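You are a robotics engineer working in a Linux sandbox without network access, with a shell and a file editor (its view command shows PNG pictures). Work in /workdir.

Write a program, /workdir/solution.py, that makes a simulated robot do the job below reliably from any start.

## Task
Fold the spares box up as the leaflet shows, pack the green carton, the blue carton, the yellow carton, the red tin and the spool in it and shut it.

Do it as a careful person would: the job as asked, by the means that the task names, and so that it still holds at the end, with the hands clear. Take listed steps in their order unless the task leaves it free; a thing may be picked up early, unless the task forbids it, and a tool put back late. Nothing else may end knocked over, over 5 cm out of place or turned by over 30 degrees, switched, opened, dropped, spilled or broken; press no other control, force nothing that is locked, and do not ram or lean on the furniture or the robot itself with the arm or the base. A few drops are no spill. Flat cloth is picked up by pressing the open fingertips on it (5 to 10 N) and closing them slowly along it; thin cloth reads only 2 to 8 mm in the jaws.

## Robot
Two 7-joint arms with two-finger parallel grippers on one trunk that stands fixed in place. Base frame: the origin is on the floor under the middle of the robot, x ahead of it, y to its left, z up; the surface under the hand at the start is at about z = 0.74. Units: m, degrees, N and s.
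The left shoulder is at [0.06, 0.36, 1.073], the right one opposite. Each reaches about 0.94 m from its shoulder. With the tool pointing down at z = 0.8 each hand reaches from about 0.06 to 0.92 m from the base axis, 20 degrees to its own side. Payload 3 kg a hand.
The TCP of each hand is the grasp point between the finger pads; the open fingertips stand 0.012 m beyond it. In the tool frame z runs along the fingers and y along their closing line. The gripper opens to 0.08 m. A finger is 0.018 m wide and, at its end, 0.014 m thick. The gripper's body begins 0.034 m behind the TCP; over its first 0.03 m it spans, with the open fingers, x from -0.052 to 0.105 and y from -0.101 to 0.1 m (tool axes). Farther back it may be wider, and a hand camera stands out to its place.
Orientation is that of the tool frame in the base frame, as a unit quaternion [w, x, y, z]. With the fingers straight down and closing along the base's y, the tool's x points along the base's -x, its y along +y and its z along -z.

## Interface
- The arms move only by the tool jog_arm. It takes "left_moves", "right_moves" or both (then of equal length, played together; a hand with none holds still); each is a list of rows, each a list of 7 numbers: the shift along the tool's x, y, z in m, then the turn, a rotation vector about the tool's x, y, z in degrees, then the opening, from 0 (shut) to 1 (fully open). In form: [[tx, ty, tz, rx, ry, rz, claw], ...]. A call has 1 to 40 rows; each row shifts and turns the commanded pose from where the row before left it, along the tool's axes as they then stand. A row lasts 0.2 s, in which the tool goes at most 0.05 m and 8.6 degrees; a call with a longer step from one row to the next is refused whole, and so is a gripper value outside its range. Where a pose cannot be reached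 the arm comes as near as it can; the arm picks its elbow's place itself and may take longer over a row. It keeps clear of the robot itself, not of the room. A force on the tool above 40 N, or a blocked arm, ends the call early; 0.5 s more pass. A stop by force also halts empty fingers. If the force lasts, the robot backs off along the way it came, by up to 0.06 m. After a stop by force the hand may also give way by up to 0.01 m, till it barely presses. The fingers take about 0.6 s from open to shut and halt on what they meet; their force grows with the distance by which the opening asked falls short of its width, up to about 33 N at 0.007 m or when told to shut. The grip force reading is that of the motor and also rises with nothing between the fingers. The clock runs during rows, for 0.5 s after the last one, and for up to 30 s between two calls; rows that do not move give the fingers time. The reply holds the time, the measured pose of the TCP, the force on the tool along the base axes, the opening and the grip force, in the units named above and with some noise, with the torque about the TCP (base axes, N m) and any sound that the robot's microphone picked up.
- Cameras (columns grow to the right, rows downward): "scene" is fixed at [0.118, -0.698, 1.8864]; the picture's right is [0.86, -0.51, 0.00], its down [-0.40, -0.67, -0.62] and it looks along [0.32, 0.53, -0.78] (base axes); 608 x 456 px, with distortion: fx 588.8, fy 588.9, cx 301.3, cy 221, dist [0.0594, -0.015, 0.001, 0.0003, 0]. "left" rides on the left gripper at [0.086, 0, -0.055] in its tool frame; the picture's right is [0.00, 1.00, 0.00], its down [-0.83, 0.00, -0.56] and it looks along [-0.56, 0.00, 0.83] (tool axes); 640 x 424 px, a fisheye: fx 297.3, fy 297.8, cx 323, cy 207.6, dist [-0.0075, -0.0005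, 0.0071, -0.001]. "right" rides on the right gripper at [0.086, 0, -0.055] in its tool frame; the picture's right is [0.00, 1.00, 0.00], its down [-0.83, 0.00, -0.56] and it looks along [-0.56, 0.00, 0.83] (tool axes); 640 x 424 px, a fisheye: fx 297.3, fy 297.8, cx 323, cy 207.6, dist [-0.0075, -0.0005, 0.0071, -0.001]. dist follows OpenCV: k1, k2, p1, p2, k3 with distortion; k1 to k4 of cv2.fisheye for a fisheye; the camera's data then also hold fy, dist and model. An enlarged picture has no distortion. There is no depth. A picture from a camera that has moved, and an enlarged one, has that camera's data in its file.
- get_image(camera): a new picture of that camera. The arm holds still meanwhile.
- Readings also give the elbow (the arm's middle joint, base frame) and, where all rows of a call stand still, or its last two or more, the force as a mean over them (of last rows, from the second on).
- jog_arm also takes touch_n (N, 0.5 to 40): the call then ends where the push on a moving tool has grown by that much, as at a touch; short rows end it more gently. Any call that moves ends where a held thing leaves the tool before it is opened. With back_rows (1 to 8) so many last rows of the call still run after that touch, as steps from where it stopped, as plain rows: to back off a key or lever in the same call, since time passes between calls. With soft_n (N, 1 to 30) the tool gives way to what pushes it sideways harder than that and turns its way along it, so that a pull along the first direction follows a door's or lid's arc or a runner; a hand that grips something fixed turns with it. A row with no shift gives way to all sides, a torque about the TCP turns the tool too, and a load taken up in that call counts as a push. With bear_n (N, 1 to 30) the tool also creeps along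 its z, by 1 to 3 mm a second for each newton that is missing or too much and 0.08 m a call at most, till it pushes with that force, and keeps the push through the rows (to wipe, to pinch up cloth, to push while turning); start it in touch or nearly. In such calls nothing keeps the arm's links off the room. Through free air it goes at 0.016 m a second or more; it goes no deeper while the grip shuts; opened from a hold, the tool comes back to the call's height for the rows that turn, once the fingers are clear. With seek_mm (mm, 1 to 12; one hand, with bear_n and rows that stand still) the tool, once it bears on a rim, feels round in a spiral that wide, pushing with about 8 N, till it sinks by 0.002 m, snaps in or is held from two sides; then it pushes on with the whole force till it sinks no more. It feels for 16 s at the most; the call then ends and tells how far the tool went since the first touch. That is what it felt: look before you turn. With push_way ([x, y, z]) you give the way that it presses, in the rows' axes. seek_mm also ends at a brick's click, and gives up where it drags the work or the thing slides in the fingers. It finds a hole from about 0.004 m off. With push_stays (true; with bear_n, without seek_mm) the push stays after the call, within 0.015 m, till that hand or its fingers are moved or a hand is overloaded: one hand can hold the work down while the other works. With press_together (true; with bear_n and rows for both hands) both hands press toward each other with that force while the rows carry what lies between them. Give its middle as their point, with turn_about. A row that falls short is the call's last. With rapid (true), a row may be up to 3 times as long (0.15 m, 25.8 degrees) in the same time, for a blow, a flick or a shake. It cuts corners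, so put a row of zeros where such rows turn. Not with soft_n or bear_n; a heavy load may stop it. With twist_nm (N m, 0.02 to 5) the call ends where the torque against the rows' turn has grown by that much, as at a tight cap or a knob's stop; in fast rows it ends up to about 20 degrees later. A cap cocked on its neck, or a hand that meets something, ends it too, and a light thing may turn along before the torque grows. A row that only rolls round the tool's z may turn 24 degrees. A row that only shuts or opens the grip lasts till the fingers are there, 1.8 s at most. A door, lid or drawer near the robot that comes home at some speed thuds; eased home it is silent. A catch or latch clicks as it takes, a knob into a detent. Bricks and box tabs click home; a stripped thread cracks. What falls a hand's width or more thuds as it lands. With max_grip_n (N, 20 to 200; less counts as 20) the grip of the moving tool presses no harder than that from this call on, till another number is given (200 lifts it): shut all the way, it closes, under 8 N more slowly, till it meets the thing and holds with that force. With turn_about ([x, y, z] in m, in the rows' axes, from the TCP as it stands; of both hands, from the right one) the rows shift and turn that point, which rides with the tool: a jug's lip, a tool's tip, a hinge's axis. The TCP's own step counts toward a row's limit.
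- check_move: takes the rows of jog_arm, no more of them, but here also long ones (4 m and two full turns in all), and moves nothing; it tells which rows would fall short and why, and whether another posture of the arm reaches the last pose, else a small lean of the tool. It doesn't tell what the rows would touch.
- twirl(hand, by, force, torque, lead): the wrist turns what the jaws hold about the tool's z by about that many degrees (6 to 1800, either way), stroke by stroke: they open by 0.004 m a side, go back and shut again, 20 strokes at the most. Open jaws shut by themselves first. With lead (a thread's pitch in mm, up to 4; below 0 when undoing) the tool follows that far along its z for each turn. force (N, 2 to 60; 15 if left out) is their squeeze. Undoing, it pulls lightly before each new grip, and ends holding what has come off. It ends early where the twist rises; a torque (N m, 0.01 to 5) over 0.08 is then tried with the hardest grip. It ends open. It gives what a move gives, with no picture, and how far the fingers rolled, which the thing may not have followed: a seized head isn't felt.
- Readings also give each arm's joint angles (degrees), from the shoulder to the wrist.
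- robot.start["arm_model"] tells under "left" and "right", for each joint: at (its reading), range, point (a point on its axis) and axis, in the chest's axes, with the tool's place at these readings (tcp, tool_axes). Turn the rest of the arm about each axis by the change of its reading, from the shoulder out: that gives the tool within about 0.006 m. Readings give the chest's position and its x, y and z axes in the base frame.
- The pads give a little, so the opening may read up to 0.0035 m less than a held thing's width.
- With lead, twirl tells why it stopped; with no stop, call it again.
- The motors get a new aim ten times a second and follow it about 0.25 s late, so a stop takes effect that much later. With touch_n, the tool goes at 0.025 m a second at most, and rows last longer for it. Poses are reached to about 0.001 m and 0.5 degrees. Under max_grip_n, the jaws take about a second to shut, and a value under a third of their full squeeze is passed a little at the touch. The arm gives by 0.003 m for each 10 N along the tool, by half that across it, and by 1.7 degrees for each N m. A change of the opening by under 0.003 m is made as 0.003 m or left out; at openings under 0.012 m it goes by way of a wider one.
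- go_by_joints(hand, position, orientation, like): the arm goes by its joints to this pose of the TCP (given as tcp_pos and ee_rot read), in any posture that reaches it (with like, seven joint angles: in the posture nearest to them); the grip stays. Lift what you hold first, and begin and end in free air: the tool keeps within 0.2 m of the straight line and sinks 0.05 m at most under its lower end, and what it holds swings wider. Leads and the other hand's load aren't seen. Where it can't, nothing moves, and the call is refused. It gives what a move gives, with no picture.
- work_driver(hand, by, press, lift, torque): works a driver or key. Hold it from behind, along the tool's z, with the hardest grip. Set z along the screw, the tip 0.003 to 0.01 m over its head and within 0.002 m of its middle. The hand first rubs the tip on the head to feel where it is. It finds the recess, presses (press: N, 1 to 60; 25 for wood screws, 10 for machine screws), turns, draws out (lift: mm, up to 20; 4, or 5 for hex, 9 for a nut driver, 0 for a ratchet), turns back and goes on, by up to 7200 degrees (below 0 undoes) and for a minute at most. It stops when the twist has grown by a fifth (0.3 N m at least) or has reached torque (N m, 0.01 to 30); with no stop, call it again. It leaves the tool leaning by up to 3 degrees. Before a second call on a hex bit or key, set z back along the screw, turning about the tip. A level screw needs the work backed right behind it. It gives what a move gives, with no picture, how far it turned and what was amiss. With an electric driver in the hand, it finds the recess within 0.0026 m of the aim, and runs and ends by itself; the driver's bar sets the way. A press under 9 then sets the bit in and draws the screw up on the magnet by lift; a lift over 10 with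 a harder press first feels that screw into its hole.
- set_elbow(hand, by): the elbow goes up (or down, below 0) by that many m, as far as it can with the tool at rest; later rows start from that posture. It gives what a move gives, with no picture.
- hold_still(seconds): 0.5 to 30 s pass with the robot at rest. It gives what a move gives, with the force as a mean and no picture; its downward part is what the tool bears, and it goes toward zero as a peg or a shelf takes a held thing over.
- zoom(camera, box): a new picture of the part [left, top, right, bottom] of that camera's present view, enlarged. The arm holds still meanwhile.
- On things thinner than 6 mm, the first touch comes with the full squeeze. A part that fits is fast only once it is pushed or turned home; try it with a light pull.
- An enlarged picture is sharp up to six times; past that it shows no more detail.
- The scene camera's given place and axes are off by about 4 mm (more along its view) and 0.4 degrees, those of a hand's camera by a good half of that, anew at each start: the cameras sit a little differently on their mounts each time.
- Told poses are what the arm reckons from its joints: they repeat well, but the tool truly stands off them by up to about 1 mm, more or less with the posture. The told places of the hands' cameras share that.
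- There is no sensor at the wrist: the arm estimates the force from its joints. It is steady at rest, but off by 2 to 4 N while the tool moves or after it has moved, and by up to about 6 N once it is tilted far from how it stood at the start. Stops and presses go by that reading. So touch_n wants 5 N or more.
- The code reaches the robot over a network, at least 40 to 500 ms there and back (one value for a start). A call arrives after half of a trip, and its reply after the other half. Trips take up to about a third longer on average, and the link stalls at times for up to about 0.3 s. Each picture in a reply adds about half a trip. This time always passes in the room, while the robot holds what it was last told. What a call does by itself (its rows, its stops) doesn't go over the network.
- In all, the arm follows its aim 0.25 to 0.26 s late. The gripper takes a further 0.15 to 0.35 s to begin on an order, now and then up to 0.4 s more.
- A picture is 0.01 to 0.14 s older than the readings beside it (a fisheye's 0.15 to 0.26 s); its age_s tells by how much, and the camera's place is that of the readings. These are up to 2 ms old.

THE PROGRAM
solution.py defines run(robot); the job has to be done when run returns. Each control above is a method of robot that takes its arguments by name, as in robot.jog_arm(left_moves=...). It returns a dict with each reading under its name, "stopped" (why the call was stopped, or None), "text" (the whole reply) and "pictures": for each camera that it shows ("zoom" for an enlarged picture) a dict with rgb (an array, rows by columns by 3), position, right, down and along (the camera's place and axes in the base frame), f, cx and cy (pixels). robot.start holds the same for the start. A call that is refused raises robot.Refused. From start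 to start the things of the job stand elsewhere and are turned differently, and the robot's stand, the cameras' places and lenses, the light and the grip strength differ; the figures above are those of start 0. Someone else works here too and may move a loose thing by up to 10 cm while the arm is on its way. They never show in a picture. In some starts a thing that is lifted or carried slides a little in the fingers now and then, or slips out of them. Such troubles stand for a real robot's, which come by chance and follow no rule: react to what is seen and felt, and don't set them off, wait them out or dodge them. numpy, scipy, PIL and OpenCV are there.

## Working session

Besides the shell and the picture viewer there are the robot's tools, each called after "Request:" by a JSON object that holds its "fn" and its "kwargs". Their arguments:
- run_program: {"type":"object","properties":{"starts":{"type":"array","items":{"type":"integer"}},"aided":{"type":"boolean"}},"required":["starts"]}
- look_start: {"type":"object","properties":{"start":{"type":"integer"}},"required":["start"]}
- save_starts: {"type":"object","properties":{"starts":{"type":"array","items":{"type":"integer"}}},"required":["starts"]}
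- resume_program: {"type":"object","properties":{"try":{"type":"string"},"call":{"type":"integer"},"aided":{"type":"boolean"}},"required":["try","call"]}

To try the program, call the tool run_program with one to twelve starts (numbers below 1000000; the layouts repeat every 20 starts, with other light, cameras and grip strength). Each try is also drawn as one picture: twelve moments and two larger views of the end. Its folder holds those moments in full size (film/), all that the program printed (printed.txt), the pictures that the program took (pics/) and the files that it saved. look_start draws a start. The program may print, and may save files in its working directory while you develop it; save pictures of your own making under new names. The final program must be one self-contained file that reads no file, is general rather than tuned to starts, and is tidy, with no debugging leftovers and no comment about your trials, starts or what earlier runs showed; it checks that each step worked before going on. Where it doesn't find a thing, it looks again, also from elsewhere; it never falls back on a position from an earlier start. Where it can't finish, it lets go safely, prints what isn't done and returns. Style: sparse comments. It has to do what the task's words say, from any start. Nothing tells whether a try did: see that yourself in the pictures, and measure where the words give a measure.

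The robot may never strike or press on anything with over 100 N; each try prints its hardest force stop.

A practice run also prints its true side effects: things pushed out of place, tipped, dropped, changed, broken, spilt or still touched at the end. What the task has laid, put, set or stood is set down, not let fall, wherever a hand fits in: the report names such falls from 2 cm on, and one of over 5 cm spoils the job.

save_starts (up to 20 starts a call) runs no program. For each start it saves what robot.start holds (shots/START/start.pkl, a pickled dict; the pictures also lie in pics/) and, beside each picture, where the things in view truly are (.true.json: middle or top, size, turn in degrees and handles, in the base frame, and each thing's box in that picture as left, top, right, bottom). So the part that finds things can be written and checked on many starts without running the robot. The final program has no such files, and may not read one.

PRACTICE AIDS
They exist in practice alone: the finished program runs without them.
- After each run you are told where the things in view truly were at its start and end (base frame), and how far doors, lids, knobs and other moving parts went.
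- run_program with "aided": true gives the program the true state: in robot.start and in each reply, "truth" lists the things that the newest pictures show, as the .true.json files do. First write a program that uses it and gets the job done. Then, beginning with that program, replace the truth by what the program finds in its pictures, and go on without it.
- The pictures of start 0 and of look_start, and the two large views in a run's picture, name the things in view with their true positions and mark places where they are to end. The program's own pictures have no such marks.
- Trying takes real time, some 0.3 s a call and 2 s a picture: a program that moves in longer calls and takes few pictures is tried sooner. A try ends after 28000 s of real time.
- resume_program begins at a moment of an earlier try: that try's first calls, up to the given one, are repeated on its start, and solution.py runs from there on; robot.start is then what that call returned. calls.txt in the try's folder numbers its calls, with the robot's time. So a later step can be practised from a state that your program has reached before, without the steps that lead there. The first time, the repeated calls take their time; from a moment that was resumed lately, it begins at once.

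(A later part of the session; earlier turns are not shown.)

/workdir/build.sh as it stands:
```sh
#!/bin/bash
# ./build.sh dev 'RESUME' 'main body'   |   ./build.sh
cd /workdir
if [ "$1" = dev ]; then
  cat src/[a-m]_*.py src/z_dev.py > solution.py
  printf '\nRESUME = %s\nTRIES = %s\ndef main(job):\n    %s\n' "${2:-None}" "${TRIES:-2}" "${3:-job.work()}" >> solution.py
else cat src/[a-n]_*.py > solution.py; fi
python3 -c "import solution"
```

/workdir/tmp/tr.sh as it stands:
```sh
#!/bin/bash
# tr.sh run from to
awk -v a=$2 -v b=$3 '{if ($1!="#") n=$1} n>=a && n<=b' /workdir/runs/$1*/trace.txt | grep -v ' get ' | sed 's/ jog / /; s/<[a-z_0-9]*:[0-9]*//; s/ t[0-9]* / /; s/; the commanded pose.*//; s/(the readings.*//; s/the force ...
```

```bash
cd /workdir; cat src/k_packer.py; cat src/h_eyes.py
```

```text
OVER_WALLS = 78.


def hand_room(poses, points, length=9, depth=12):
    """For the parts of an upright hand with its load: how far each point lies beside them, and how far under them."""
    offset, half = points - poses[:, None, :3], poses[:, 5:] / 2
    x, y = (dot(offset[..., :2], unit(poses[:, 3:4] + turn)) for turn in (0, 90))
    parts = ((0, length, half + 14, -depth), (0, 9, half + 25, 12), (0, 20, 103, 34), (30, 82, 30, 44), (0, 55, 55, 100))
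    return (np.array([np.maximum(abs(x - middle) - along, abs(y) - across) for middle, along, across, _ in parts]),
            np.array([bottom - offset[..., 2] for *_, bottom in parts]))


def raised(poses, points, margin, *load):
    """The poses, lifted as far as they must be to pass over the points."""
    beside, under = hand_room(poses, points, *load)
    return poses + np.outer(np.maximum(margin - under, 0).max((0, 2), where=beside < margin, initial=0), (0, 0, 1, 0, 0, 0))


class Packer(Folder):
    """The hand work on the things."""

    def porter(self, thing):
        return HANDS[int(thing.home[1] < self.box.origin[1])]

    def slot(self, thing):
        """Cartons and round things make two rows, with the long carton between them."""
        row = self.box.mirror * (-1 if thing.round else 1)
        return vec(thing.across, 2.5 + row * (2 if thing.long else 52.5 - thing.upright[1] / 2), 0)

    def is_packed(self, thing):
        """Until the long carton is in, the others have to leave its lane free."""
        x, y, _ = self.box.local(vec(*thing.place[:2], 0)) - self.slot(thing)
        if thing.astray or thing.size[2] > 38:
            return False
        if thing.long or self.is_packed(self.things[-1]):
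            return np.hypot(x, y) < 14
        return abs(x) < 4 and abs(y) < 6 and (thing.round or abs(wrap(thing.place[2] - self.box.place[2], 180)) < 8)

    def obstacles(self, thing):
        points = np.vstack([self.box.world(box_edges(self.folds)), *(other.outline() for other in self.others(thing))])
        return points[points[:, 2] > 8]

    def lid_top(self):
        return box_edges(self.folds)[:, 2].max()

    def awkward(self, hand, poses):
        """How far each upright pose is from being in easy reach and clear of tall things."""
        hull = placed(HAND_HULL, poses[:, [0, 1, 3]], 1)
        room = self.room.read(self.room.tall, hull[..., :2]) + 0.3 * (poses[:, 2:3] - hull[..., 2])
        margins = room.min(1) - 12, slack(hand, poses[:, :3], vec(0, 0, -1)) - 8, 135 - abs(wrist_turn(hand, poses))
        return np.maximum(np.negative(margins), 0).sum(0)

    def grasp(self, thing):
        """The grasp that leaves the hand most room, and the thing's width in it; after misses, others get their turn."""
        hand, (a, b, height) = self.porter(thing), thing.size
        turns, spares, lifts = (axis.ravel() for axis in np.meshgrid(range(0, 360, 15 if a == b else 90), (26, 10), (0, 7)))
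        widths = np.where(turns % 180, a, b)
        poses = np.array([(*thing.place[:2], max(23, height - 25) + lift, thing.place[2] + turn, 0, min(OPEN, gap))
                          for turn, gap, lift in zip(turns, widths + spares, lifts)])
        points = np.vstack([self.obstacles(thing), self.room.rims])
        room = np.minimum(np.maximum(*hand_room(poses, points)).min((0, 2)), (poses[:, 5] - widths) / 2)
        easy = vec(*self.box.origin, self.box.heading(90 if hand == self.hand(LID) else -90))
        cost = self.awkward(hand, poses) + 0.02 * abs(wrist_turn(hand, poses) - wrist_turn(hand, easy))
        cost += lifts / 2 - np.minimum(2 * room, room / 4 + 1.5) + 6 * (widths != (b if a > 60 else a))
        best = np.argmin(cost + np.random.default_rng(thing.misses).uniform(0, min(3 * thing.misses, 15), len(cost)))
        return poses[best], widths[best]

    def hover(self, thing, height, aside=0):
        """A pose from which the camera looks straight down on the thing, or from beside its glare."""
        hand, easy = self.porter(thing), self.grasp(thing)[0]
        poses = np.array([(*thing.place[:2] - (69 - aside) * unit(h), height, h, 0, OPEN) for h in range(0, 360, 15)])
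        poses = raised(poses, self.obstacles(thing), 30)
        cost = self.awkward(hand, poses - 55 * np.pad(unit(poses[:, 3]), ((0, 0), (0, 4)))) + self.awkward(hand, poses)
        cost += 0.1 * (poses[:, 2] + abs(wrist_turn(hand, poses) - wrist_turn(hand, easy)))
        return poses[np.argmin(cost)] + (0, 0, 0, 0, -15, 0)

    def route(self, thing, start, goal, *load):
        """Poses that keep as low as they can, straight or along a side of the box."""
        hand, points = self.porter(thing), self.obstacles(thing)
        ys = [np.clip(self.box.local(pose[:3])[1], -110, 290) for pose in (start, goal)]
        detours = [[self.box.pose((x, y, 0), heading) for y in ys] for x in (-210, -160, -125, 160) for heading in range(0, 360, 90)]
        routes = []
        for stops in [[]] + detours:
            stops = np.array([unwound(hand, start, stop) for stop in (start, *stops, goal)])
            stops[:, 2], stops[:, 4:] = min(start[2], goal[2]), (0, goal[5])
            poses = np.vstack([np.linspace(a, b, int(np.linalg.norm((b - a) * (1, 1, 0, 3, 0, 0)) / 20) + 1, endpoint=False)
                               for a, b in zip(stops, stops[1:])] + [stops[-1]])
            poses = raised(poses, points, 11, *load)
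            poses[:, 2] = ndimage.maximum_filter1d(poses[:, 2], 3)
            risk = 8 * (self.awkward(hand, poses) + 2) ** 2 + 12 * np.maximum(80 - self.room.support(poses), 0)
            routes.append((np.sum(risk + poses[:, 2] ** 2 / 90), poses))
        return min(routes, key=lambda route: route[0])[1]

    def find(self, thing):
        """Looks down on a thing; where it is gone, looks round from higher up."""
        arms, hand, aside = self.arms, self.porter(thing), 0
        for attempt in range(7):
            arms.park(other_hand(hand))
            arms.fly({hand: self.hover(thing, 110, aside)}, self.lid_top() + 35, wait=2)
            was = thing.place
            if self.spot_near(thing, [self.snap(hand)], 130):
                if np.linalg.norm(thing.place[:2] - was[:2]) < (12 if thing.tumbled else 40):
                    return
                continue
            thing.tumbled |= attempt > 1
            if attempt or not self.spot_near(thing, self.views_from({hand: self.hover(thing, 260)}), 240):
                self.search_table(self.overview(540, 260, 340, 10) + self.overview(), [thing])
            aside = 45 * (not aside and np.linalg.norm(thing.place[:2] - was[:2]) < 25)
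        raise Trouble(f'the {thing.name} was not found')

    def holds(self, hand):
        return self.arms.gap(hand) > 15 > self.arms.pose[hand][5]

    def draw_clear(self, thing):
        """Draws a thing by its top out of a corner where no finger fits beside it, while the box is held down."""
        arms, place = self.arms, self.box.local(vec(*thing.place[:2], 0)) + (0, 0, thing.size[2] + CARD)
        role = FRONT if place[0] > 0 else LID
        hand, way = self.hand(role), -20 * np.sign(place) * (1, 1, 0)

        def at(height):
            return self.box.pose(place + (0, 0, height), 180 * role, 20, 0, 9)

        thing.misses += 1
        for each in HANDS:
            arms.park(each)
        self.hold(1 - role, (-96 * cos(180 * role), -10, 42), 180 - 180 * role, 20, 16, 0, at(110))
        arms.go(hand, at(25))
        arms.go(hand, at(-6), touch_n=5)
        arms.go(hand, arms.pose[hand] + (*(self.box.axes @ way)[:2], -0.5, 0, 0, 0), step=3, wait=2)
        self.let_go(role)
        self.let_go(1 - role)

    def pick(self, thing):
        """Grips the thing; tells its width and whether it sits in the fingers as it has to go into the box."""
        arms, hand = self.arms, self.porter(thing)
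        pose, width = self.grasp(thing)
        above = pose + (0, 0, 50, 0, 0, 0)
        thing.misses += 1
        if min(np.linalg.norm(place[:2] - SHOULDER[hand][:2]) for place in (pose, thing.home)) < 348:
            arms.rearrange(hand, ELBOW_UP)
        arms.go(hand, *self.route(thing, arms.pose[hand], above), above)
        met = arms.go(hand, pose, touch_n=8)
        if met and not thing.astray:
            raise Trouble(f'the fingers met something beside the {thing.name}')
        arms.go(hand, arms.shifted(hand, 2 * met))
        arms.grip(hand, 0, wait=3)
        fits = abs(arms.gap(hand) + 1.5 - width) < 5
        with_rim = 1 < min((arms.gap(hand) - side for side in thing.upright), key=abs) < 4 and thing.misses < 4
        if with_rim or not (fits or thing.astray and self.holds(hand)):
            arms.grip(hand, pose[5])
            raise Trouble(f'the {thing.name} was missed')
        return arms.gap(hand) + 1.5, fits and not met and thing.size[2] < 38 and width == thing.size[thing.long]

    def carry(self, thing, goal, width, depth):
        arms, hand = self.arms, self.porter(thing)
        start = arms.shifted(hand, max(0, depth + 24 - arms.pose[hand][2]))
        poses = self.route(thing, start, vec(*goal[:5], width), np.hypot(*thing.size[:2]) / 2, depth) * (1, 1, 1, 1, 1, 0)
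        arms.go(hand, vec(*start[:2], poses[0, 2], *start[3:]), step=15)
        arms.go(hand, *poses, vec(*goal[:2], max(goal[2], poses[-1, 2]), *goal[3:]), step=25)

    def set_down(self, thing, poses, width, highest=np.inf):
        """Lowers the load at the first of the poses where it gets all the way down, and lets go of it."""
        arms, hand = self.arms, self.porter(thing)
        for pose in poses:
            arms.go(hand, vec(*pose[:2], *arms.pose[hand][2:]), pose, touch_n=6)
            if arms.position(hand)[2] < highest:
                break
            arms.go(hand, arms.shifted(hand, 8))
        else:
            raise Trouble(f'the {thing.name} met something on its way down')
        arms.grip(hand, min(OPEN, width + (4 if highest < np.inf else 16)))
        arms.go(hand, arms.shifted(hand, 50), step=15)
        thing.astray, thing.misses = False, 0

    def put_back(self, thing, width, depth):
        """Takes the load to where it first lay; a thing that stands on end is tipped over there."""
        arms, hand, tall = self.arms, self.porter(thing), thing.size[2] > 38
        towards = bearing(thing.home[:2] - SHOULDER[hand][:2])
        heading = towards + (60 if hand == 'left' else -60) if tall else thing.home[2]
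        self.carry(thing, vec(*thing.home[:2], depth + 30, heading, 0, 0), width, depth)
        arms.go(hand, arms.pose[hand] + (0, 0, 0, 0, -45 * tall, 0))
        self.set_down(thing, [vec(*thing.home[:2], 20.5, *arms.pose[hand][3:])], width)

    def stow(self, thing):
        arms, hand = self.arms, self.porter(thing)
        heading = 90 if hand == self.hand(LID) else -90
        if not (thing.tumbled or self.is_inside(thing, 60)):
            thing.home = self.grasp(thing)[0][[0, 1, 3]]
        width, ready = self.pick(thing)
        depth = min(arms.pose[hand][2], max(23, thing.size[2] - 25) + 8) - 3
        try:
            if not ready or thing.astray and self.is_inside(thing):
                return self.put_back(thing, width, depth)
            try:
                self.carry(thing, self.box.pose(self.slot(thing) + (0, 0, OVER_WALLS - 12), heading, 0, 0), width, depth)
                self.move_box(self.confirm(hand))
                self.set_down(thing, [self.box.pose(self.slot(thing) + (x, 0, 8.5), heading, 0, 0) for x in (0, -2.5, 2.5)], width, 37)
            except Trouble:
                arms.go(hand, arms.pose[hand], wait=3)
                if self.holds(hand):
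                    self.put_back(thing, width, depth)
                raise
        except Slip:
            thing.tumbled = thing.astray = True
            raise
        finally:
            thing.place = vec(*arms.position(hand)[:2], arms.pose[hand][3] + 90 * (not thing.long))


EARS = ('near front ear', 'near back ear', 'far front ear', 'far back ear')
TABLE = np.stack(np.meshgrid(np.arange(240, 950, 2.5), np.arange(-720, 720, 2.5), indexing='ij'), -1)


class Eyes:
    """Keeps `box`, `folds` and `things` up to date from the hands' cameras."""

    def __init__(self, robot):
        self.robot, self.arms = robot, Arms(robot)
        self.mounts = {hand: np.zeros(6) for hand in HANDS}
        self.folds, self.loose = dict.fromkeys(NAMES[1:], 0.), NAMES[1:]
        self.box = self.room = self.last_look = None
        self.table, self.views = {hand: np.zeros(3, np.float32) for hand in HANDS}, []
        self.things = [Thing(*data) for data in THINGS]

    def hand(self, role):
        return HANDS[::self.box.mirror][role]

    def snap(self, hand):
        arms, other = self.arms, other_hand(hand)
        view = View(hand, self.robot.get_image(camera=hand)['pictures'][hand], self.mounts[hand], self.table[hand], arms.gap(hand))
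        view.leave_out(arms.position(other), arms.rotation(other))
        return view

    def views_from(self, poses):
        self.arms.fly({hand: eased(hand, pose) for hand, pose in poses.items()}, wait=2)
        return [self.snap(hand) for hand in poses]

    def overview(self, x=370, y=190, z=380, turn=0):
        return self.views_from({hand: vec(x, s * y, z, 180 - s * turn, 0, OPEN) for hand, s in zip(HANDS, (1, -1))})

    def watch(self, heading, y=10, z=200):
        """Both hands look at the box, facing each other."""
        return self.views_from({self.hand(role): self.box.pose((*(0, y) + 125 * unit(h), z), h)
                                for role, h in ((FRONT, heading), (LID, heading + 180))})

    def survey(self):
        """Finds the blank, fits the cameras' mounts to it, and finds the things and what is in the way."""
        for shift in (0, 50, -30):
            views = self.overview(540 + shift, 260, 340, 10) + self.overview(370 + shift)
            fit, box, _ = fit_box(views, likely_places(views[2:], Frame((560, 0, 180), 1), {}, 180, 330), {}, None, ())
            if fit > 0.12:
                break
        else:
            raise Trouble('the blank was not found')
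        self.box = Frame(box.place, 1 if cos(box.place[2]) < 0 else -1)
        self.box = calibrate(views + self.watch(-90), self.box, self.mounts)
        for view in views[2:]:
            view.table[:] = table_tones(*from_above(view))
        self.search_table(views, self.things)
        self.room = Room(views, [thing.place for thing in self.things])
        for thing in self.things:
            thing.home = thing.place

    def search_table(self, views, things):
        for thing in sorted(things, key=lambda thing: thing.round):
            thing.spot(views, TABLE, self.others(thing), self.room, 0.1)

    def spot_near(self, thing, views, radius):
        return thing.spot(views, square(thing.place, radius, 2), self.others(thing), self.room, 0.3)

    def others(self, thing):
        return [other for other in self.things if other is not thing]

    def is_inside(self, thing, margin=0):
        return np.all(abs(self.box.local(vec(*thing.place[:2], 0))[:2]) < vec(SIDE_X, WALL_Y) + margin)

    def move_box(self, box):
        """Takes a new place for the box, and so for what is in it."""
        for thing in filter(self.is_inside, self.things):
            x, y, yaw = thing.place
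            thing.place = vec(*box.world(self.box.local(vec(x, y, 0)))[:2], yaw + box.place[2] - self.box.place[2])
        self.box = box

    def look(self, stance, moved=None):
        """Finds the box again, and how a panel that was moved now stands."""
        if self.last_look == (stance, self.arms.reply['t']):
            return
        lost = False
        for _ in range(5):
            views = self.views = self.overview() if lost else self.watch(*stance)
            fit, box, folds = fit_box(views, [self.box], self.folds, moved, self.loose)
            if fit < 0.3:
                guesses = [box] + likely_places(views, self.box, self.folds, 44, 150 + 100 * lost)
                fit, box, folds = fit_box(views, guesses, self.folds, moved, self.loose)
            settled = not lost and np.linalg.norm(box.origin - self.box.origin) < 35
            lost = fit < 0.22 - 0.07 * lost
            if not lost:
                self.move_box(box)
                if settled:
                    self.last_look = stance, self.arms.reply['t']
                    return self.folds.update(folds)
        raise Trouble('the box was not found')

    def confirm(self, hand, allowed=8, panels=NAMES):
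        """Makes sure from where a hand is that the box has stayed in place."""
        self.arms.go(hand, self.arms.pose[hand], wait=1)
        views = [self.snap(hand)]
        guesses = self.box, search_place(views, self.box, self.folds, panels)
        box = max((refine(views, guess, self.folds, (), panels)[0] for guess in guesses),
                  key=lambda box: agreement(views, box, self.folds, panels))
        shift = np.linalg.norm((box.place - self.box.place) * (1, 1, 2))
        if shift > allowed or agreement(views, box, self.folds, panels) < 0.15:
            raise Trouble('the box is not where it was')
        return box
```

```bash
cd /workdir; cat src/a_base.py; cat src/f_things.py; cat src/g_plan.py; cat src/e_room.py
```

```text
"""Folds a mailer box from its flat blank, packs five things in it and shuts it.

Lengths are in mm with z measured from the table, angles are in degrees. A hand's
pose is (x, y, z, heading, lean, gap): the fingers point down, the camera stands out
toward the heading, and the wrist leans the same way.
"""
from contextlib import suppress

import cv2
import numpy as np
from scipy import ndimage, optimize
from scipy.spatial.transform import Rotation

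BASE = np.array([0., 0., -740.])
SHOULDER = {'left': np.array([60., 360., 333.]), 'right': np.array([60., -360., 333.])}
SIDE = {'left': 1, 'right': -1}
HANDS = tuple(SHOULDER)
OPEN = 80.
SWING = 67.
ELBOW_OUT, ELBOW_UP = [-125, 70, 116, 151, -60, 84, -20], [-11, -30, 0, 155, 0, 55, -61]


class Trouble(Exception):
    """A step did not go as meant; the hands withdraw and look again."""


class Slip(Trouble):
    """What the fingers held has left them."""


def vec(*values):
    return np.array(values, float)


def dot(a, b):
    return np.sum(a * b, -1)


def sin(angle):
    return np.sin(np.radians(angle))


def cos(angle):
    return np.cos(np.radians(angle))


def unit(angle):
    return np.stack([cos(angle), sin(angle)], -1)


def bearing(v):
    return np.degrees(np.arctan2(v[..., 1], v[..., 0]))


def wrap(angle, period=360):
    return (angle + period / 2) % period - period / 2


def spin(axis, angle):
    return cv2.Rodrigues(np.radians(angle) * np.asarray(axis, float))[0]


def attitude(heading, lean):
    c, s, cl, sl = cos(heading), sin(heading), cos(lean), sin(lean)
    return np.array([[c * cl, s, -c * sl], [s * cl, -c, -s * sl], [-sl, 0, -cl]])


def hand_pose(point, heading, lean=0, gap=OPEN, corner=0):
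    """The pose that puts the fingertips' end, taken `corner` toward the camera, at point."""
    return vec(*(point - attitude(heading, lean) @ vec(corner, 0, 12)), heading, lean, gap)


def wrist_turn(hand, pose):
    """How far the wrist is turned from the middle of its range, which ends at 164 either way."""
    return wrap(pose[..., 3] - bearing(pose[..., :2] - SHOULDER[hand][:2]) - SIDE[hand] * 88)


def unwound(hand, start, goal):
    """The goal, with its heading counted the way round that the wrist can turn from the start."""
    turned = wrist_turn(hand, goal) - wrist_turn(hand, start)
    return vec(*goal[:3], start[3] + turned + wrap(goal[3] - start[3] - turned), *goal[4:])


def slack(hand, tcp, way):
    """How far the wrist is from both ends of its reach with the fingers pointing that way."""
    arm = tcp - 207 * way - SHOULDER[hand]
    across = arm - dot(arm, way)[..., None] * way
    stretch = np.linalg.norm(arm - 88 * across / np.linalg.norm(across, axis=-1, keepdims=True), axis=-1)
    return np.minimum(699 - stretch, np.linalg.norm(arm[..., :2], axis=-1) - 342)


def eased(hand, pose):
    """The pose, shifted along the arm if that would have to stretch or cramp for it."""
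    arm = pose[:2] - SHOULDER[hand][:2]
    missing = max(0, 8 - slack(hand, pose[:3], attitude(*pose[3:5])[:, 2])) * np.sign(np.linalg.norm(arm) - 520)
    return vec(*pose[:2] - missing * unit(bearing(arm)), *pose[2:])


def other_hand(hand):
    return HANDS[1 - HANDS.index(hand)]


class Arms:
    """Moves the hands by poses and keeps track of what they were last told."""

    def __init__(self, robot):
        self.robot = robot
        self.reply = robot.start
        self.aim, self.pose, self.pressing, self.clicks = {}, {}, (None, 0), 0
        for hand in HANDS:
            self.pose[hand] = vec(0, 0, 0, 0, 0, min(OPEN, self.gap(hand)))
            self.sync(hand)

    def position(self, hand):
        return np.array(self.reply[hand + '_tcp_pos']) * 1000 + BASE

    def rotation(self, hand):
        w, x, y, z = self.reply[hand + '_ee_rot']
        return Rotation.from_quat([x, y, z, w]).as_matrix()

    def gap(self, hand):
        return self.reply[hand + '_finger_gap'] * 1000

    def force(self, hand):
        return np.array(self.reply.get(hand + '_mean force', self.reply[hand + '_contact_force']))

    def sync(self, hand):
        p, R = self.aim[hand] = self.position(hand), self.rotation(hand)
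        heading = bearing(R[:, 0])
        lean = np.degrees(np.arcsin(-R[:2, 2] @ unit(heading)))
        self.pose[hand] = vec(*p, heading, lean, self.pose[hand][5])

    def row(self, hand, pose):
        p, R = self.aim[hand]
        q, Q = self.aim[hand] = pose[:3], attitude(*pose[3:5])
        self.pose[hand] = pose
        turn = np.degrees(Rotation.from_matrix(R.T @ Q).as_rotvec())
        return [*map(float, R.T @ (q - p) / 1000), *map(float, turn), float(pose[5] / OPEN)]

    def jog(self, rows, **options):
        """Plays the rows; tells whether an awaited touch ended them."""
        for i in range(0, len(next(iter(rows.values()))), 40):
            try:
                self.reply = self.robot.jog_arm(**{h + '_moves': r[i:i + 40] for h, r in rows.items()}, **options)
                stopped, text = self.reply['stopped'], self.reply['text']
            except self.robot.Refused as refusal:
                stopped, text, options = str(refusal), '', {}
            self.clicks += sum(line.count('click') for line in text.splitlines() if line.startswith('heard'))
            if stopped or 'out of reach' in text:
                for hand in HANDS:
                    self.sync(hand)
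                if stopped and 'touch_n' in options and 'held thing' not in stopped:
                    return True
                raise (Slip if 'held thing' in (stopped or '') else Trouble)(stopped or 'a pose was out of reach')
        return False

    def follow(self, paths, step=40, turn=7, wait=0, **options):
        """Leads the hands in step through paths of equal length."""
        rows = {hand: [] for hand in paths}
        for goals in zip(*paths.values()):
            legs = {}
            for hand, goal in zip(paths, goals):
                start = vec(*self.pose[hand][:5], goal[5])
                leg = goal - start
                leg[3] = wrap(leg[3])
                legs[hand] = start, leg
            need = max(max(np.linalg.norm(d[:3]) / step, np.hypot(*d[3:5]) / turn) for _, d in legs.values())
            count = max(1, int(np.ceil(need - 1e-6)))
            for hand, (start, leg) in legs.items():
                rows[hand] += [self.row(hand, start + leg * (i + 1) / count) for i in range(count)]
        for hand in rows:
            rows[hand] += [[0.] * 6 + [float(self.pose[hand][5] / OPEN)]] * wait
        return self.jog(rows, **options)

    def go(self, hand, *poses, **options):
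        return self.follow({hand: poses}, **options)

    def cross(self, goals, height=0, wait=0):
        """Up, across in short legs that keep the hands apart and the elbows outward, and down."""
        starts, legs = {}, {}
        for hand, goal in goals.items():
            up, over = self.pose[hand].copy(), unwound(hand, self.pose[hand], goal)
            up[2] = over[2] = max(height, up[2], over[2])
            starts[hand], legs[hand] = up, over - up
        count = 1 + int(max(np.linalg.norm(leg[:4] * (1, 1, 0, 1.5)) for leg in legs.values()) / 150)

        def at(hand, share):
            pose = starts[hand] + legs[hand] * (*[share] * 5, share > 0)
            pose[1] += SIDE[hand] * 45 * sin(180 * share) * (len(goals) - 1)
            return eased(hand, pose)

        for i in range(count):
            self.follow({hand: [at(hand, 0)] * (i == 0) + [at(hand, (i + 1) / count)] for hand in goals})
            for hand in goals:
                self.spread(hand)
        self.follow({hand: [goal] for hand, goal in goals.items()}, wait=wait)
        for hand in goals:
            self.settle(hand, wait)

    def settle(self, hand, wait=0):
        """Makes up for a shortfall that the arm has kept without saying so."""
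        goal, (p, R) = self.pose[hand], self.aim[hand]
        turned = np.degrees(Rotation.from_matrix(R.T @ self.rotation(hand)).magnitude())
        if max(np.linalg.norm(p - self.position(hand)), 2 * turned) > 3.2 and np.linalg.norm(self.force(hand)) < 9:
            self.sync(hand)
            self.go(hand, goal, step=8, wait=wait)

    def park(self, hand, heading=None):
        self.cross({hand: vec(430, 430 * SIDE[hand], 270, heading or self.pose[hand][3], 0, self.pose[hand][5])})

    def spread(self, hand):
        """Swings the elbow outward, which keeps the wrist bent and the forearms apart; fails from a wrong posture."""
        elbow = np.array(self.reply[hand + '_elbow']) * 1000 + BASE - SHOULDER[hand]
        line = self.position(hand) - 207 * self.rotation(hand)[:, 2] - SHOULDER[hand]
        slope = np.degrees(np.arcsin(line[2] / np.linalg.norm(line)))
        up, out, _ = elbow @ attitude(bearing(line), -90 - slope)
        swing, joints = bearing(vec(up, -SIDE[hand] * out)), self.reply[hand + '_joint angles']
        if min(swing, joints[1], joints[5]) < 6:
            return False
        if abs(swing - SWING) > 7:
            with suppress(self.robot.Refused):
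                self.reply = self.robot.set_elbow(hand=hand, by=float((np.hypot(up, out) * cos(SWING) - up) * cos(slope) / 1000))
            self.sync(hand)
        return True

    def rearrange(self, hand, like):
        """Parks an arm and gives it that posture."""
        self.park(hand, 130 * SIDE[hand])
        with suppress(self.robot.Refused):
            self.reply = self.robot.go_by_joints(hand=hand, position=self.reply[hand + '_tcp_pos'],
                                                 orientation=self.reply[hand + '_ee_rot'], like=like)
        self.sync(hand)

    def fly(self, goals, height=0, wait=0):
        """Crosses to the goals, from a sound posture."""
        for hand in goals:
            if not self.spread(hand):
                self.rearrange(hand, ELBOW_OUT)
        self.cross(goals, height, wait)

    def shifted(self, hand, dz=0, gap=None):
        pose = self.pose[hand] + vec(0, 0, dz, 0, 0, 0)
        if gap is not None:
            pose[5] = gap
        return pose

    def grip(self, hand, gap, wait=2, **options):
        self.go(hand, self.shifted(hand, gap=gap), wait=wait, **options)

    def press(self, hand, force):
        """Bears straight down; the push stays until the hand is moved."""
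        self.pressing = hand, force
        way = self.aim[hand][1].T @ vec(0, 0, -1)
        self.jog({hand: [[0.] * 6 + [float(self.pose[hand][5] / OPEN)]] * 5},
                 bear_n=force, push_stays=True, push_way=list(map(float, way)))
        self.sync(hand)

    def release(self, hand, up=30):
        """Takes a push off slowly, and learns where the free hand is aimed."""
        for _ in range(3):
            try:
                self.go(hand, self.shifted(hand, up), step=4, wait=2)
                return self.sync(hand)
            except Trouble:
                up = min(up, 12)
        raise Trouble('a hand could not be lifted')


class Frame:
    """The box's axes: x toward the side nearer the robot, y toward the lid."""

    def __init__(self, place, mirror):
        self.place, self.mirror = np.array(place, float), mirror
        self.origin = vec(*place[:2], 0)
        self.axes = spin((0, 0, 1), place[2]) * vec(mirror, 1, 1)

    def world(self, points):
        return self.origin + np.asarray(points, float) @ self.axes.T

    def local(self, points):
        return (points - self.origin) @ self.axes

    def heading(self, heading):
        return self.place[2] + (heading if self.mirror > 0 else 180 - heading)

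    def pose(self, point, heading, lean=0, gap=OPEN, corner=0):
        return hand_pose(self.world(point), self.heading(heading), lean, gap, corner)


WHITE = (0., -0.26, 0.)
# In packing order: name, size, colour counted from the table's, and place across the box.
THINGS = (('blue carton', (48, 36, 26), (-0.25, -0.95, -0.05), 38),
          ('yellow carton', (40, 32, 24), (0.05, 0.65, 0.26), -42),
          ('red tin', (44, 44, 22), (-0.6, 0.62, -0.56), 39),
          ('spool', (42, 42, 24), WHITE, -42),
          ('green carton', (75, 28, 26), (-0.3, -0.4, 0.26), -4))


def likeness(tones, colour):
    """How much each cell shows this colour, paler or deeper."""
    chroma, wanted = tones[..., 1:] - np.float32(WHITE[1:]), np.float32(colour[1:]) - np.float32(WHITE[1:])
    if colour != WHITE:
        chroma *= np.clip(np.linalg.norm(wanted) / (np.linalg.norm(chroma, axis=-1, keepdims=True) + 1e-6), 0.6, 1.5)
    off = (chroma - wanted) / np.float32((0.2 if colour == WHITE else 0.33, 0.14))
    return np.exp(np.minimum(tones[..., 0] - colour[0], 0.2) - dot(off, off))


def stencil(size, yaw, cell, label):
    """A soft mask that weighs a thing's top against its surroundings, or a label against its border."""
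    half = int((np.hypot(*size[:2]) / 2 + 9) / cell)
    points = np.moveaxis(np.mgrid[-half:half + 1, -half:half + 1], 0, -1) * cell
    x, y = abs(points @ unit(yaw)), abs(points @ unit(yaw + 90))
    top = np.hypot(x, y) - size[0] / 2 if size[0] == size[1] else np.maximum(x - size[0] / 2, y - size[1] / 2)
    borders = (np.maximum(x - 0.43 * size[0], y - 0.32 * size[1]), top) if label else (top, top - 7)
    inner, outer = (np.clip(0.5 - d / cell, 0, 1) for d in borders)
    return (inner / inner.sum() - (outer - inner) / (outer - inner).sum()).astype(np.float32)


def square(centre, half, cell):
    return np.moveaxis(np.mgrid[-half:half + cell:cell, -half:half + cell:cell], 0, -1) + centre[:2]


class Thing:
    """One of the things to pack, with its place and its size as it lies."""

    def __init__(self, name, size, colour, across):
        self.name, self.upright, self.size, self.colour, self.across = name, size, size, colour, across
        self.round, self.long = size[0] == size[1], size[0] > 60
        self.place, self.home, self.misses = vec(0, 0, 0), None, 0
        self.tumbled = self.astray = False

    def lies(self):
        a, b, c = self.upright
        return [(a, b, c), (a, c, b), (b, c, a)][:3 - self.round if self.tumbled else 1]

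    def outline(self):
        half = vec(*self.size[:2]) / 2
        ring = unit(np.arange(0, 360, 15))
        ring = ring * half if half[0] == half[1] else np.clip(1.42 * ring, -1, 1) * half
        return Frame(self.place, 1).world(lifted(ring, self.size[2] + 4))

    def scan(self, view, size, grid, yaws, others, room):
        """The best (score, x, y, yaw) for a top of this size on a grid of points."""
        cell, height = grid[1, 0, 0] - grid[0, 0, 0], min(size[2], 32 if self.round else 80) + 3.5
        pixels = view.project(lifted(grid, height))
        tones = fetch(view.tones, pixels) - view.table
        seen = view.sees(pixels) & (np.linalg.norm(grid - view.eye[:2], axis=-1) < 1.7 * view.eye[2])
        seen = ndimage.minimum_filter(seen, int(0.8 * size[1] / cell))
        if room:
            behind = grid + (grid - view.eye[:2]) * height / (view.eye[2] - height)
            seen &= np.minimum(room.read(room.tall, grid), room.read(room.tall, behind)) > 6
        colour, white = likeness(tones, self.colour), likeness(tones, WHITE)
        for other in others:
            colour *= np.linalg.norm(grid - other.place[:2], axis=-1) > 22 * (self.colour == WHITE)
        if self.round and (self.tumbled or self.colour != WHITE):  # lettering and the spool's waist are filled in
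            disc = cv2.getStructuringElement(cv2.MORPH_ELLIPSE, [int(14 / cell) * 2 + 1] * 2)
            colour = cv2.morphologyEx(colour, cv2.MORPH_CLOSE, disc)
        best = (0, 0, 0, 0)
        for yaw in yaws[:1] if size[0] == size[1] else yaws:
            score = 0
            if self.round or self.tumbled:
                score = cv2.filter2D(colour, -1, stencil(size, yaw, cell, False))
            if not self.round and size[0] == self.upright[0]:
                mask = stencil(size, yaw, cell, True)
                border, label = (np.maximum(cv2.filter2D(image, -1, mask), 0) for image in (-colour, white))
                score = np.maximum(score, 1.4 * np.sqrt(border * label))
            at = np.unravel_index(np.argmax(score * seen), seen.shape)
            best = max(best, (score[at] * seen[at], *grid[at], yaw))
        return best

    def spot(self, views, grid, others, room, least):
        """Takes the place and the lie that the views show best; tells whether they show it at all."""
        found = []
        for view in views:
            for size in self.lies():
                score, *place = self.scan(view, size, grid, np.arange(0, 180, 12), others, room)
                if score > 0:
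                    close = square(place, size[0] / 2 + 24, 0.6)
                    found.append((self.scan(view, size, close, place[2] + np.arange(-9, 9.1, 1.5), others, room), size))
        (score, *place), size = max(found, default=((0,), None))
        if score > least:
            self.place, self.size = vec(*place), size
        return score > least


FRONT, LID = 0, 1
# For each stage the box's yaws, seen from the lid hand's shoulder, that keep the arms apart,
# and its outermost poses: hand, fingertip, heading, lean.
STAGES = {
    'sides': ((100, 128), [(FRONT, (152, 0, 0), 0, 0), (LID, (-152, 0, 0), 180, 0), (LID, (-108, 0, 35), 180, 20),
                           (LID, (-50, 0, 3), 180, 20), (FRONT, (50, 0, 3), 0, 20), (FRONT, (0, -145, 3), -90, 0)]),
    'near ears': ((116, 160), [(FRONT, (144, -88, 8), -42, 14), (FRONT, (98, 0, 75), -90, 0), (FRONT, (0, -145, 3), -90, 10),
                               (LID, (144, 88, 8), 42, 14), (LID, (98, 0, 75), 90, 0), (LID, (0, 145, 3), 90, 10)]),
    'far ears': ((106, 160), [(FRONT, (-144, -88, 8), 222, 14), (FRONT, (-98, 0, 75), -90, 0), (FRONT, (0, -145, 3), -90, 10),
                              (LID, (-144, 88, 8), 138, 14), (LID, (-98, 0, 75), 90, 0), (LID, (0, 145, 3), 90, 10)]),
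    'front': ((100, 160), [(FRONT, (0, -181, 0), -90, 0), (LID, (0, 180, 3), 90, 15), (LID, (0, 15, 3), 90, 8),
                           (FRONT, (0, -65, 9), 0, -21)]),
    'wings': ((100, 118), [(FRONT, (139, 188, 0), 0, 0), (LID, (-139, 188, 0), 180, 0), (LID, (-112, 188, 25), 180, 20),
                           (FRONT, (80, 188, 3), 0, 20), (FRONT, (0, -75, 60), 0, 0)]),
    'corners': ((106, 124), [(LID, (-88, -10, 44), 180, 20), (LID, (-55, -35, 30), 180, 20), (FRONT, (88, -10, 44), 0, 20)]),
    'lid': ((106, 124), [(LID, (0, 292, 0), 90, 0), (LID, (0, 274, 10), 90, 22), (LID, (0, 240, 10), 180, 0), (FRONT, (0, -60, 52), -90, 45),
                         (LID, (-44, -30, 15), 90, 0), (LID, (44, -30, 15), 90, 0), (FRONT, (-45, 35, 15), -90, 0),
                         (FRONT, (0, -179, 120), -90, 8)])}
HAND_HULL = np.array([(x, s * y, z) for s in (1, -1) for x, y, z in
                      ((9, 54, 12), (-9, 54, 12), (9, 25, 12), (9, 65, -21), (20, 103, -34), (95, 16, -48), (112, 16, -66))], float)


def placed(points, places, mirror):
    """Points in the box's axes, for each of many places of the box."""
    x, y, z = np.moveaxis(points * vec(mirror, 1, 1), -1, 0)
    px, py, yaw = places.T[:, :, None]
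    c, s = cos(yaw), sin(yaw)
    return np.stack([px + c * x - s * y, py + s * x + c * y, z + 0 * px], -1)


def box_edges(folds):
    panel, _, flat, _ = MARKS
    R, t = (np.array(part)[panel] for part in zip(*panel_frames(folds).values()))
    return dot(R, flat[:, None]) + t


def box_rim(folds):
    return box_edges(folds)[MARKS[1] == NOTHING][::2]


def strain(room, stage, places, mirror, folds, spare=0):
    """How badly each place suits a stage; 0 where everything has room, support and reach."""
    def short(margin):
        return np.maximum(spare - margin, 0) ** 2

    (low, high), poses = STAGES[stage]
    yaw = (places[:, 2] if mirror > 0 else 180 - places[:, 2]) % 360
    aslant = yaw - bearing(places[:, :2] * (1, mirror) - SHOULDER['right'][:2])
    total = short(3 * np.minimum(aslant - low, high - aslant))
    total += short(room.clearance(placed(box_rim(folds), places, mirror)).min(1) - 4)
    for role, point, heading, lean in poses:
        tcp, R = hand_pose(vec(*point), heading, lean)[:3], attitude(heading, lean)
        points = placed(np.vstack([tcp, tcp + R[:, 2], tcp + HAND_HULL @ R.T]), places, mirror)
        total += short(room.clearance(points[:, 2:]).min(1) - 4)
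        hand, headings = HANDS[::mirror][role], (mirror * (yaw + heading))[:, None]
        total += short(slack(hand, points[:, 0], points[:, 1] - points[:, 0]))
        total += short(3 * (142 - abs(wrist_turn(hand, np.hstack([points[:, 0], headings])))))
        if point[2] <= CARD:
            total += short(room.support(points[:, 0]) - (25 if point[2] else 0))
    return total


def better_place(room, stages, box, folds):
    """A place for the first of the stages, mindful of the others, that the box can slide to in a line."""
    here = box.place[None]
    now = strain(room, stages[0], here, box.mirror, folds)[0]
    if now < 10:
        return None
    x, y, yaw = np.mgrid[80:300:7., -150:151:7., 134:196:3.].reshape(3, -1)
    places = np.stack([room.edge[0] + x, here[0, 1] + y, yaw if box.mirror > 0 else 180 - yaw], 1)
    steps = places - here
    steps[:, 2] = wrap(steps[:, 2])
    need = strain(room, stages[0], places, box.mirror, folds)
    keep = np.argsort(need)[:4000]
    places, steps, need = places[keep], steps[keep], need[keep]
    cost = need + 0.03 * np.linalg.norm(steps * (1, 1, 3), axis=1) + 0.03 * strain(room, stages[0], places, box.mirror, folds, 20)
    for stage in stages[1:]:
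        cost += np.minimum(0.2 * strain(room, stage, places, box.mirror, folds, 6), 20)
    rim = box_rim(folds)
    least = min(room.clearance(placed(rim, here, box.mirror)).min(), 4) - 1
    for share in np.linspace(0.1, 0.9, 9):
        cost += 20 * np.maximum(least - room.clearance(placed(rim, here + share * steps, box.mirror)).min(1), 0) ** 2
    best = np.argmin(cost)
    return Frame(here[0] + steps[best], box.mirror) if need[best] < 0.6 * now else None


class Room:
    """Where the table's near edge and the trays' rims run, and how much room there is round trays and taller things."""

    def __init__(self, views, things):
        busy, seen, rise = 0, 0, 0
        for view in views:
            tones, sees = from_above(view)
            rise = rise + np.gradient(tones[..., 0], axis=0) * np.roll(sees, 1, 0) * np.roll(sees, -1, 0) * 2
            tones, sees = from_above(view, 8)
            light, warmth, green = np.moveaxis(tones - table_tones(tones, sees), -1, 0)
            wood = (light > -0.9) & (abs(warmth - 0.06) < 0.23) & (abs(green) < 0.09)
            busy, seen = busy + (sees & ~wood), seen + sees
        ys = np.arange(-400, 400, 8.)
        lines = [(x, slope) for x in np.arange(160, 600, 2.) for slope in np.linspace(-0.1, 0.1, 21)]
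        self.edge = max(lines, key=lambda line: np.mean(np.minimum(self.read(rise, np.stack([line[0] + line[1] * ys, ys], -1)), 1)))
        taken = (2 * busy > seen) & (self.support(GRID) > 6)
        taken = ndimage.binary_fill_holes(ndimage.binary_opening(taken, np.ones((2, 2))))
        labels = ndimage.label(taken)[0]
        trays = [labels[tuple(np.round((place[:2] - GRID[0, 0]) / CELL).astype(int))] for place in things]
        self.low, self.tall = self.distances(taken), self.distances(taken & ~np.isin(labels, trays))
        self.rims = lifted(GRID[abs(self.low + 3) < 8], 15)

    @staticmethod
    def distances(mask):
        if not mask.any():
            return np.full(mask.shape, 500.)
        return (ndimage.distance_transform_edt(~mask) - ndimage.distance_transform_edt(mask) - 0.5 + mask) * CELL

    @staticmethod
    def read(chart, points):
        return fetch(chart.astype(np.float32), ((points - GRID[0, 0]) / CELL)[..., ::-1])

    def support(self, points):
        return points[..., 0] - self.edge[0] - self.edge[1] * points[..., 1]

    def clearance(self, points):
        """Room to spare at these points; tall things lean away, and low ones are passed over."""
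        height = points[..., 2]
        over_low = self.read(self.low, points[..., :2]) + 100 * (height > 38)
        return np.minimum(over_low, self.read(self.tall, points[..., :2]) + 0.3 * height)
```

```bash
cd /workdir; TRIES=3 ./build.sh dev '("098_start115",488)' "job.fold_lid(); job.fill(); job.shut()"; tmp/tr.sh 098_start115 483 550 220
```

```text
   # look 2 fit 0.48 fla=49 err [-1.9 -0.2  0.4] []
484 watch:929 l[0.9,-34.5,251.7] e[0.9,0.5,-0.3] F[0,0,-1] g80 r[-0.5,215.6,252.1] e[-0.5,0.6,0.1] F[1,1,0] g80 | box[-1,-1,-0]
485 set spread:222
486 watch:929 l[0.6,-34.2,251.6] e[0.6,0.8,-0.4] F[0,0,0] g80 r[0.8,213.7,252.0] e[0.8,-1.3,0.0] F[1,1,-1] g80 | box[-1,-1,-0]
   # look 2 fit 0.50  err [-2.2 -0.6  0.5] []
   # raise the back wall
489 hold:1102 l[-0.3,-30.0,252.4] e[-0.3,0.1,0.4] F[0,-1,-1] g80 r[1.6,287.5,252.0] e[1.6,-1.5,0.0] F[2,0,-1] g80 | box[-2,-2,-0]
490 set spread:222
491 hold:1102 l[0.6,-29.8,92.1] e[0.6,0.3,-0.1] F[0,0,1] g80 r[1.8,288.5,203.5] e[1.8,-0.5,0.5] F[1,1,2] g80 | box[-2,-2,-0]
492 hold:1103 l[0.2,-29.6,20.5] e[0.2,0.5,-0.7] F[1,0,-1] g80 | box[-2,-2,-0]
493 hold:1105 l[-0.0,-30.0,17.3] e[-0.0,0.2,1.1] F[1,-1,1] g80 | box[-2,-2,-0]
494 press:254 l[-0.1,-30.0,16.8] e[-0.1,0.1,0.6] F[8,0,20] g80 | box[-2,-2,-0]
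495 confirm:992 r[1.0,287.7,203.3] e[1.0,-1.3,0.3] F[1,1,2] g80 | box[-2,-2,-0]
   # confirm 0.41 [0.1 0.2 0. ]
497 raise_lid:1289 r[1.2,295.4,21.2] e[1.2,-1.4,0.9] F[3,1,2] g80 | box[-2,-2,-0]
498 raise_lid:1290 r[0.7,246.8,64.7] e[0.7,-1.4,0.3] F[3,-1,0] g80 | lid=11 fla=57 box[-2,-2,-0]
499 raise_lid:1291 r[1.3,287.1,19.0] e[1.3,-0.8,0.2] F[1,0,2] g80 | lid=9 fla=52 box[-2,-2,-0]
500 raise_lid:1295 r[0.5,105.0,165.3] e[0.5,-0.5,0.7] F[4,2,1] g80 | lid=66 box[-2,-2,1]
501 raise_lid:1297 r[-0.4,50.2,162.8] e[-0.4,-1.3,0.5] F[2,2,1] g80 | lid=83 box[-2,-2,1]
502 raise_lid:1298 r[1.0,275.1,201.9] e[1.0,-0.8,0.6] F[3,0,0] g80 | box[-2,-2,1]
503 release:262 l[0.3,-29.9,25.1] e[0.4,0.1,-11.7] F[0,1,-1] g80 | box[-2,-2,1]
504 let_go:1114 l[0.5,-30.0,80.0] e[0.2,-0.1,-0.1] F[1,1,0] g80 | box[-2,-2,1]
505 watch:929 l[-0.4,-34.6,251.4] e[-0.4,0.4,-0.6] F[1,0,-1] g80 r[1.0,212.8,252.1] e[1.0,-2.2,0.1] F[-1,0,0] g80 | lid=36 box[-2,-2,1]
506 set spread:222
507 watch:929 l[0.1,-36.0,252.7] e[0.1,-1.0,0.7] F[1,1,-1] g80 r[1.0,212.8,252.1] e[1.0,-2.2,0.1] F[1,1,-1] g80 | box[-2,-2,1]
   # look 2 fit 0.52 bac=5 lid=37 err [-1.8 -0.3 -0.4] []
   # raise the back wall
510 hold:1102 l[0.2,-31.1,251.9] e[0.2,-1.0,-0.1] F[1,1,0] g80 r[0.7,287.8,252.2] e[0.7,-1.2,0.2] F[1,1,-1] g80 | box[-1,-1,0]
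511 set spread:222
512 hold:1102 l[-0.1,-29.1,92.5] e[-0.1,1.0,0.3] F[0,0,0] g80 r[1.1,287.1,203.3] e[1.1,-1.9,0.3] F[1,0,4] g80 | box[-1,-1,0]
513 hold:1103 l[-0.3,-29.5,21.3] e[-0.3,0.6,0.1] F[1,0,0] g80 | box[-1,-1,0]
514 hold:1105 l[-0.5,-29.3,17.3] e[-0.5,0.9,1.1] F[1,0,1] g80 | box[-1,-1,0]
515 press:254 l[-0.6,-29.2,16.8] e[-0.6,0.9,0.6] F[8,1,21] g80 | bac=6 box[-1,-1,0]
516 confirm:992 r[1.4,287.4,203.8] e[1.4,-1.6,0.8] F[1,0,3] g80 | box[-1,-1,0]
   # confirm 0.42 [ 0.4 -1.1  0. ]
518 raise_lid:1291 r[0.6,286.3,18.8] e[0.6,-1.5,0.0] F[2,2,2] g80 | box[-1,-1,0]
519 raise_lid:1295 r[-0.2,104.2,165.2] e[-0.2,-1.4,0.6] F[0,3,0] g80 | lid=72 box[-2,-2,0]
520 raise_lid:1297 r[-0.3,50.3,162.6] e[-0.3,-1.3,0.3] F[2,1,3] g80 | lid=86 fla=55 box[-2,-2,0]
521 raise_lid:1298 r[1.5,275.2,201.7] e[1.5,-0.7,0.4] F[0,0,0] g80 | fla=53 box[-2,-2,0]
522 release:262 l[-0.5,-29.6,25.4] e[0.1,-0.4,-11.4] F[1,0,-2] g80 | box[-2,-2,0]
523 let_go:1114 l[0.1,-29.4,80.5] e[0.6,0.3,0.1] F[0,1,-2] g80 | box[-2,-2,0]
524 watch:929 l[0.1,-34.6,252.2] e[0.1,0.4,0.2] F[0,1,-1] g80 r[1.1,214.4,252.0] e[1.1,-0.6,0.0] F[2,1,-2] g80 | lid=32 box[-2,-2,0]
525 set spread:222
526 watch:929 l[0.2,-34.7,252.2] e[0.2,0.3,0.2] F[1,1,0] g80 r[1.0,214.3,252.0] e[1.0,-0.7,0.0] F[2,1,-2] g80 | box[-2,-2,0]
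   # look 2 fit 0.52 lid=34 err [-1.8 -0.4 -0.3] []
   # raise the back wall
529 hold:1102 l[-0.2,-30.2,252.4] e[-0.2,-0.1,0.4] F[0,-1,-1] g80 r[1.2,287.8,252.4] e[1.2,-1.2,0.4] F[2,-2,0] g80 | box[-1,-1,0]
530 set spread:222
531 hold:1102 l[-0.9,-29.0,92.1] e[-0.9,1.1,-0.1] F[1,0,-1] g80 r[1.0,287.2,203.1] e[1.0,-1.8,0.1] F[1,-1,1] g80 | box[-1,-1,0]
532 hold:1103 l[-0.8,-28.5,20.7] e[-0.8,1.7,-0.5] F[1,1,-1] g80 | box[-1,-1,0]
533 hold:1105 l[-0.9,-28.7,17.2] e[-0.9,1.4,1.0] F[1,1,4] g80 | box[-1,-1,0]
534 press:254 l[-1.0,-28.7,16.8] e[-1.0,1.4,0.6] F[8,1,21] g80 | box[-1,-1,0]
535 confirm:992 r[1.7,287.5,203.9] e[1.7,-1.5,0.9] F[2,-1,1] g80 | box[-1,-1,0]
   # confirm 0.29 [ 0.  -0.7  0. ]
537 raise_lid:1291 r[1.1,286.9,19.3] e[1.1,-1.0,0.5] F[2,-1,2] g80 | box[-1,-1,0]
538 raise_lid:1295 r[-0.0,103.7,165.9] e[-0.0,-1.9,1.3] F[2,2,2] g80 | lid=73 box[-1,-1,0]
539 raise_lid:1297 r[0.5,50.0,162.8] e[0.5,-1.6,0.5] F[2,3,1] g80 | lid=86 fla=55 box[-1,-1,0]
540 raise_lid:1298 r[0.9,274.2,201.7] e[0.9,-1.8,0.4] F[2,1,-1] g80 | fla=53 box[-3,-1,0]
541 release:262 l[-1.1,-28.6,25.2] e[-0.1,0.1,-11.6] F[0,1,-1] g80 | box[-1,-1,0]
542 let_go:1114 l[-0.3,-27.8,80.5] e[0.7,0.9,0.3] F[0,2,-2] g80 | box[-1,-1,0]
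543 watch:929 l[0.7,-35.0,252.0] e[0.7,-0.0,0.0] F[0,2,-1] g80 r[0.4,213.4,252.2] e[0.4,-1.6,0.2] F[3,1,0] g80 | lid=34 box[-1,-1,0]
544 set spread:222
545 watch:929 l[-0.4,-34.5,252.7] e[-0.4,0.5,0.7] F[0,1,-1] g80 r[0.4,213.4,252.2] e[0.4,-1.6,0.2] F[2,1,-1] g80 | box[-1,-1,0]
   # look 2 fit 0.52  err [-1.4 -0.7 -0.2] []
```

```bash
cd /workdir; TRIES=3 ./build.sh dev '("098_start115",488)' "job.step('raise the back wall', (-90, 90, 240), 'back', lambda: job.folds['back'] > 18, job.raise_lid); job.shut()"
```

```text
(no output)
```

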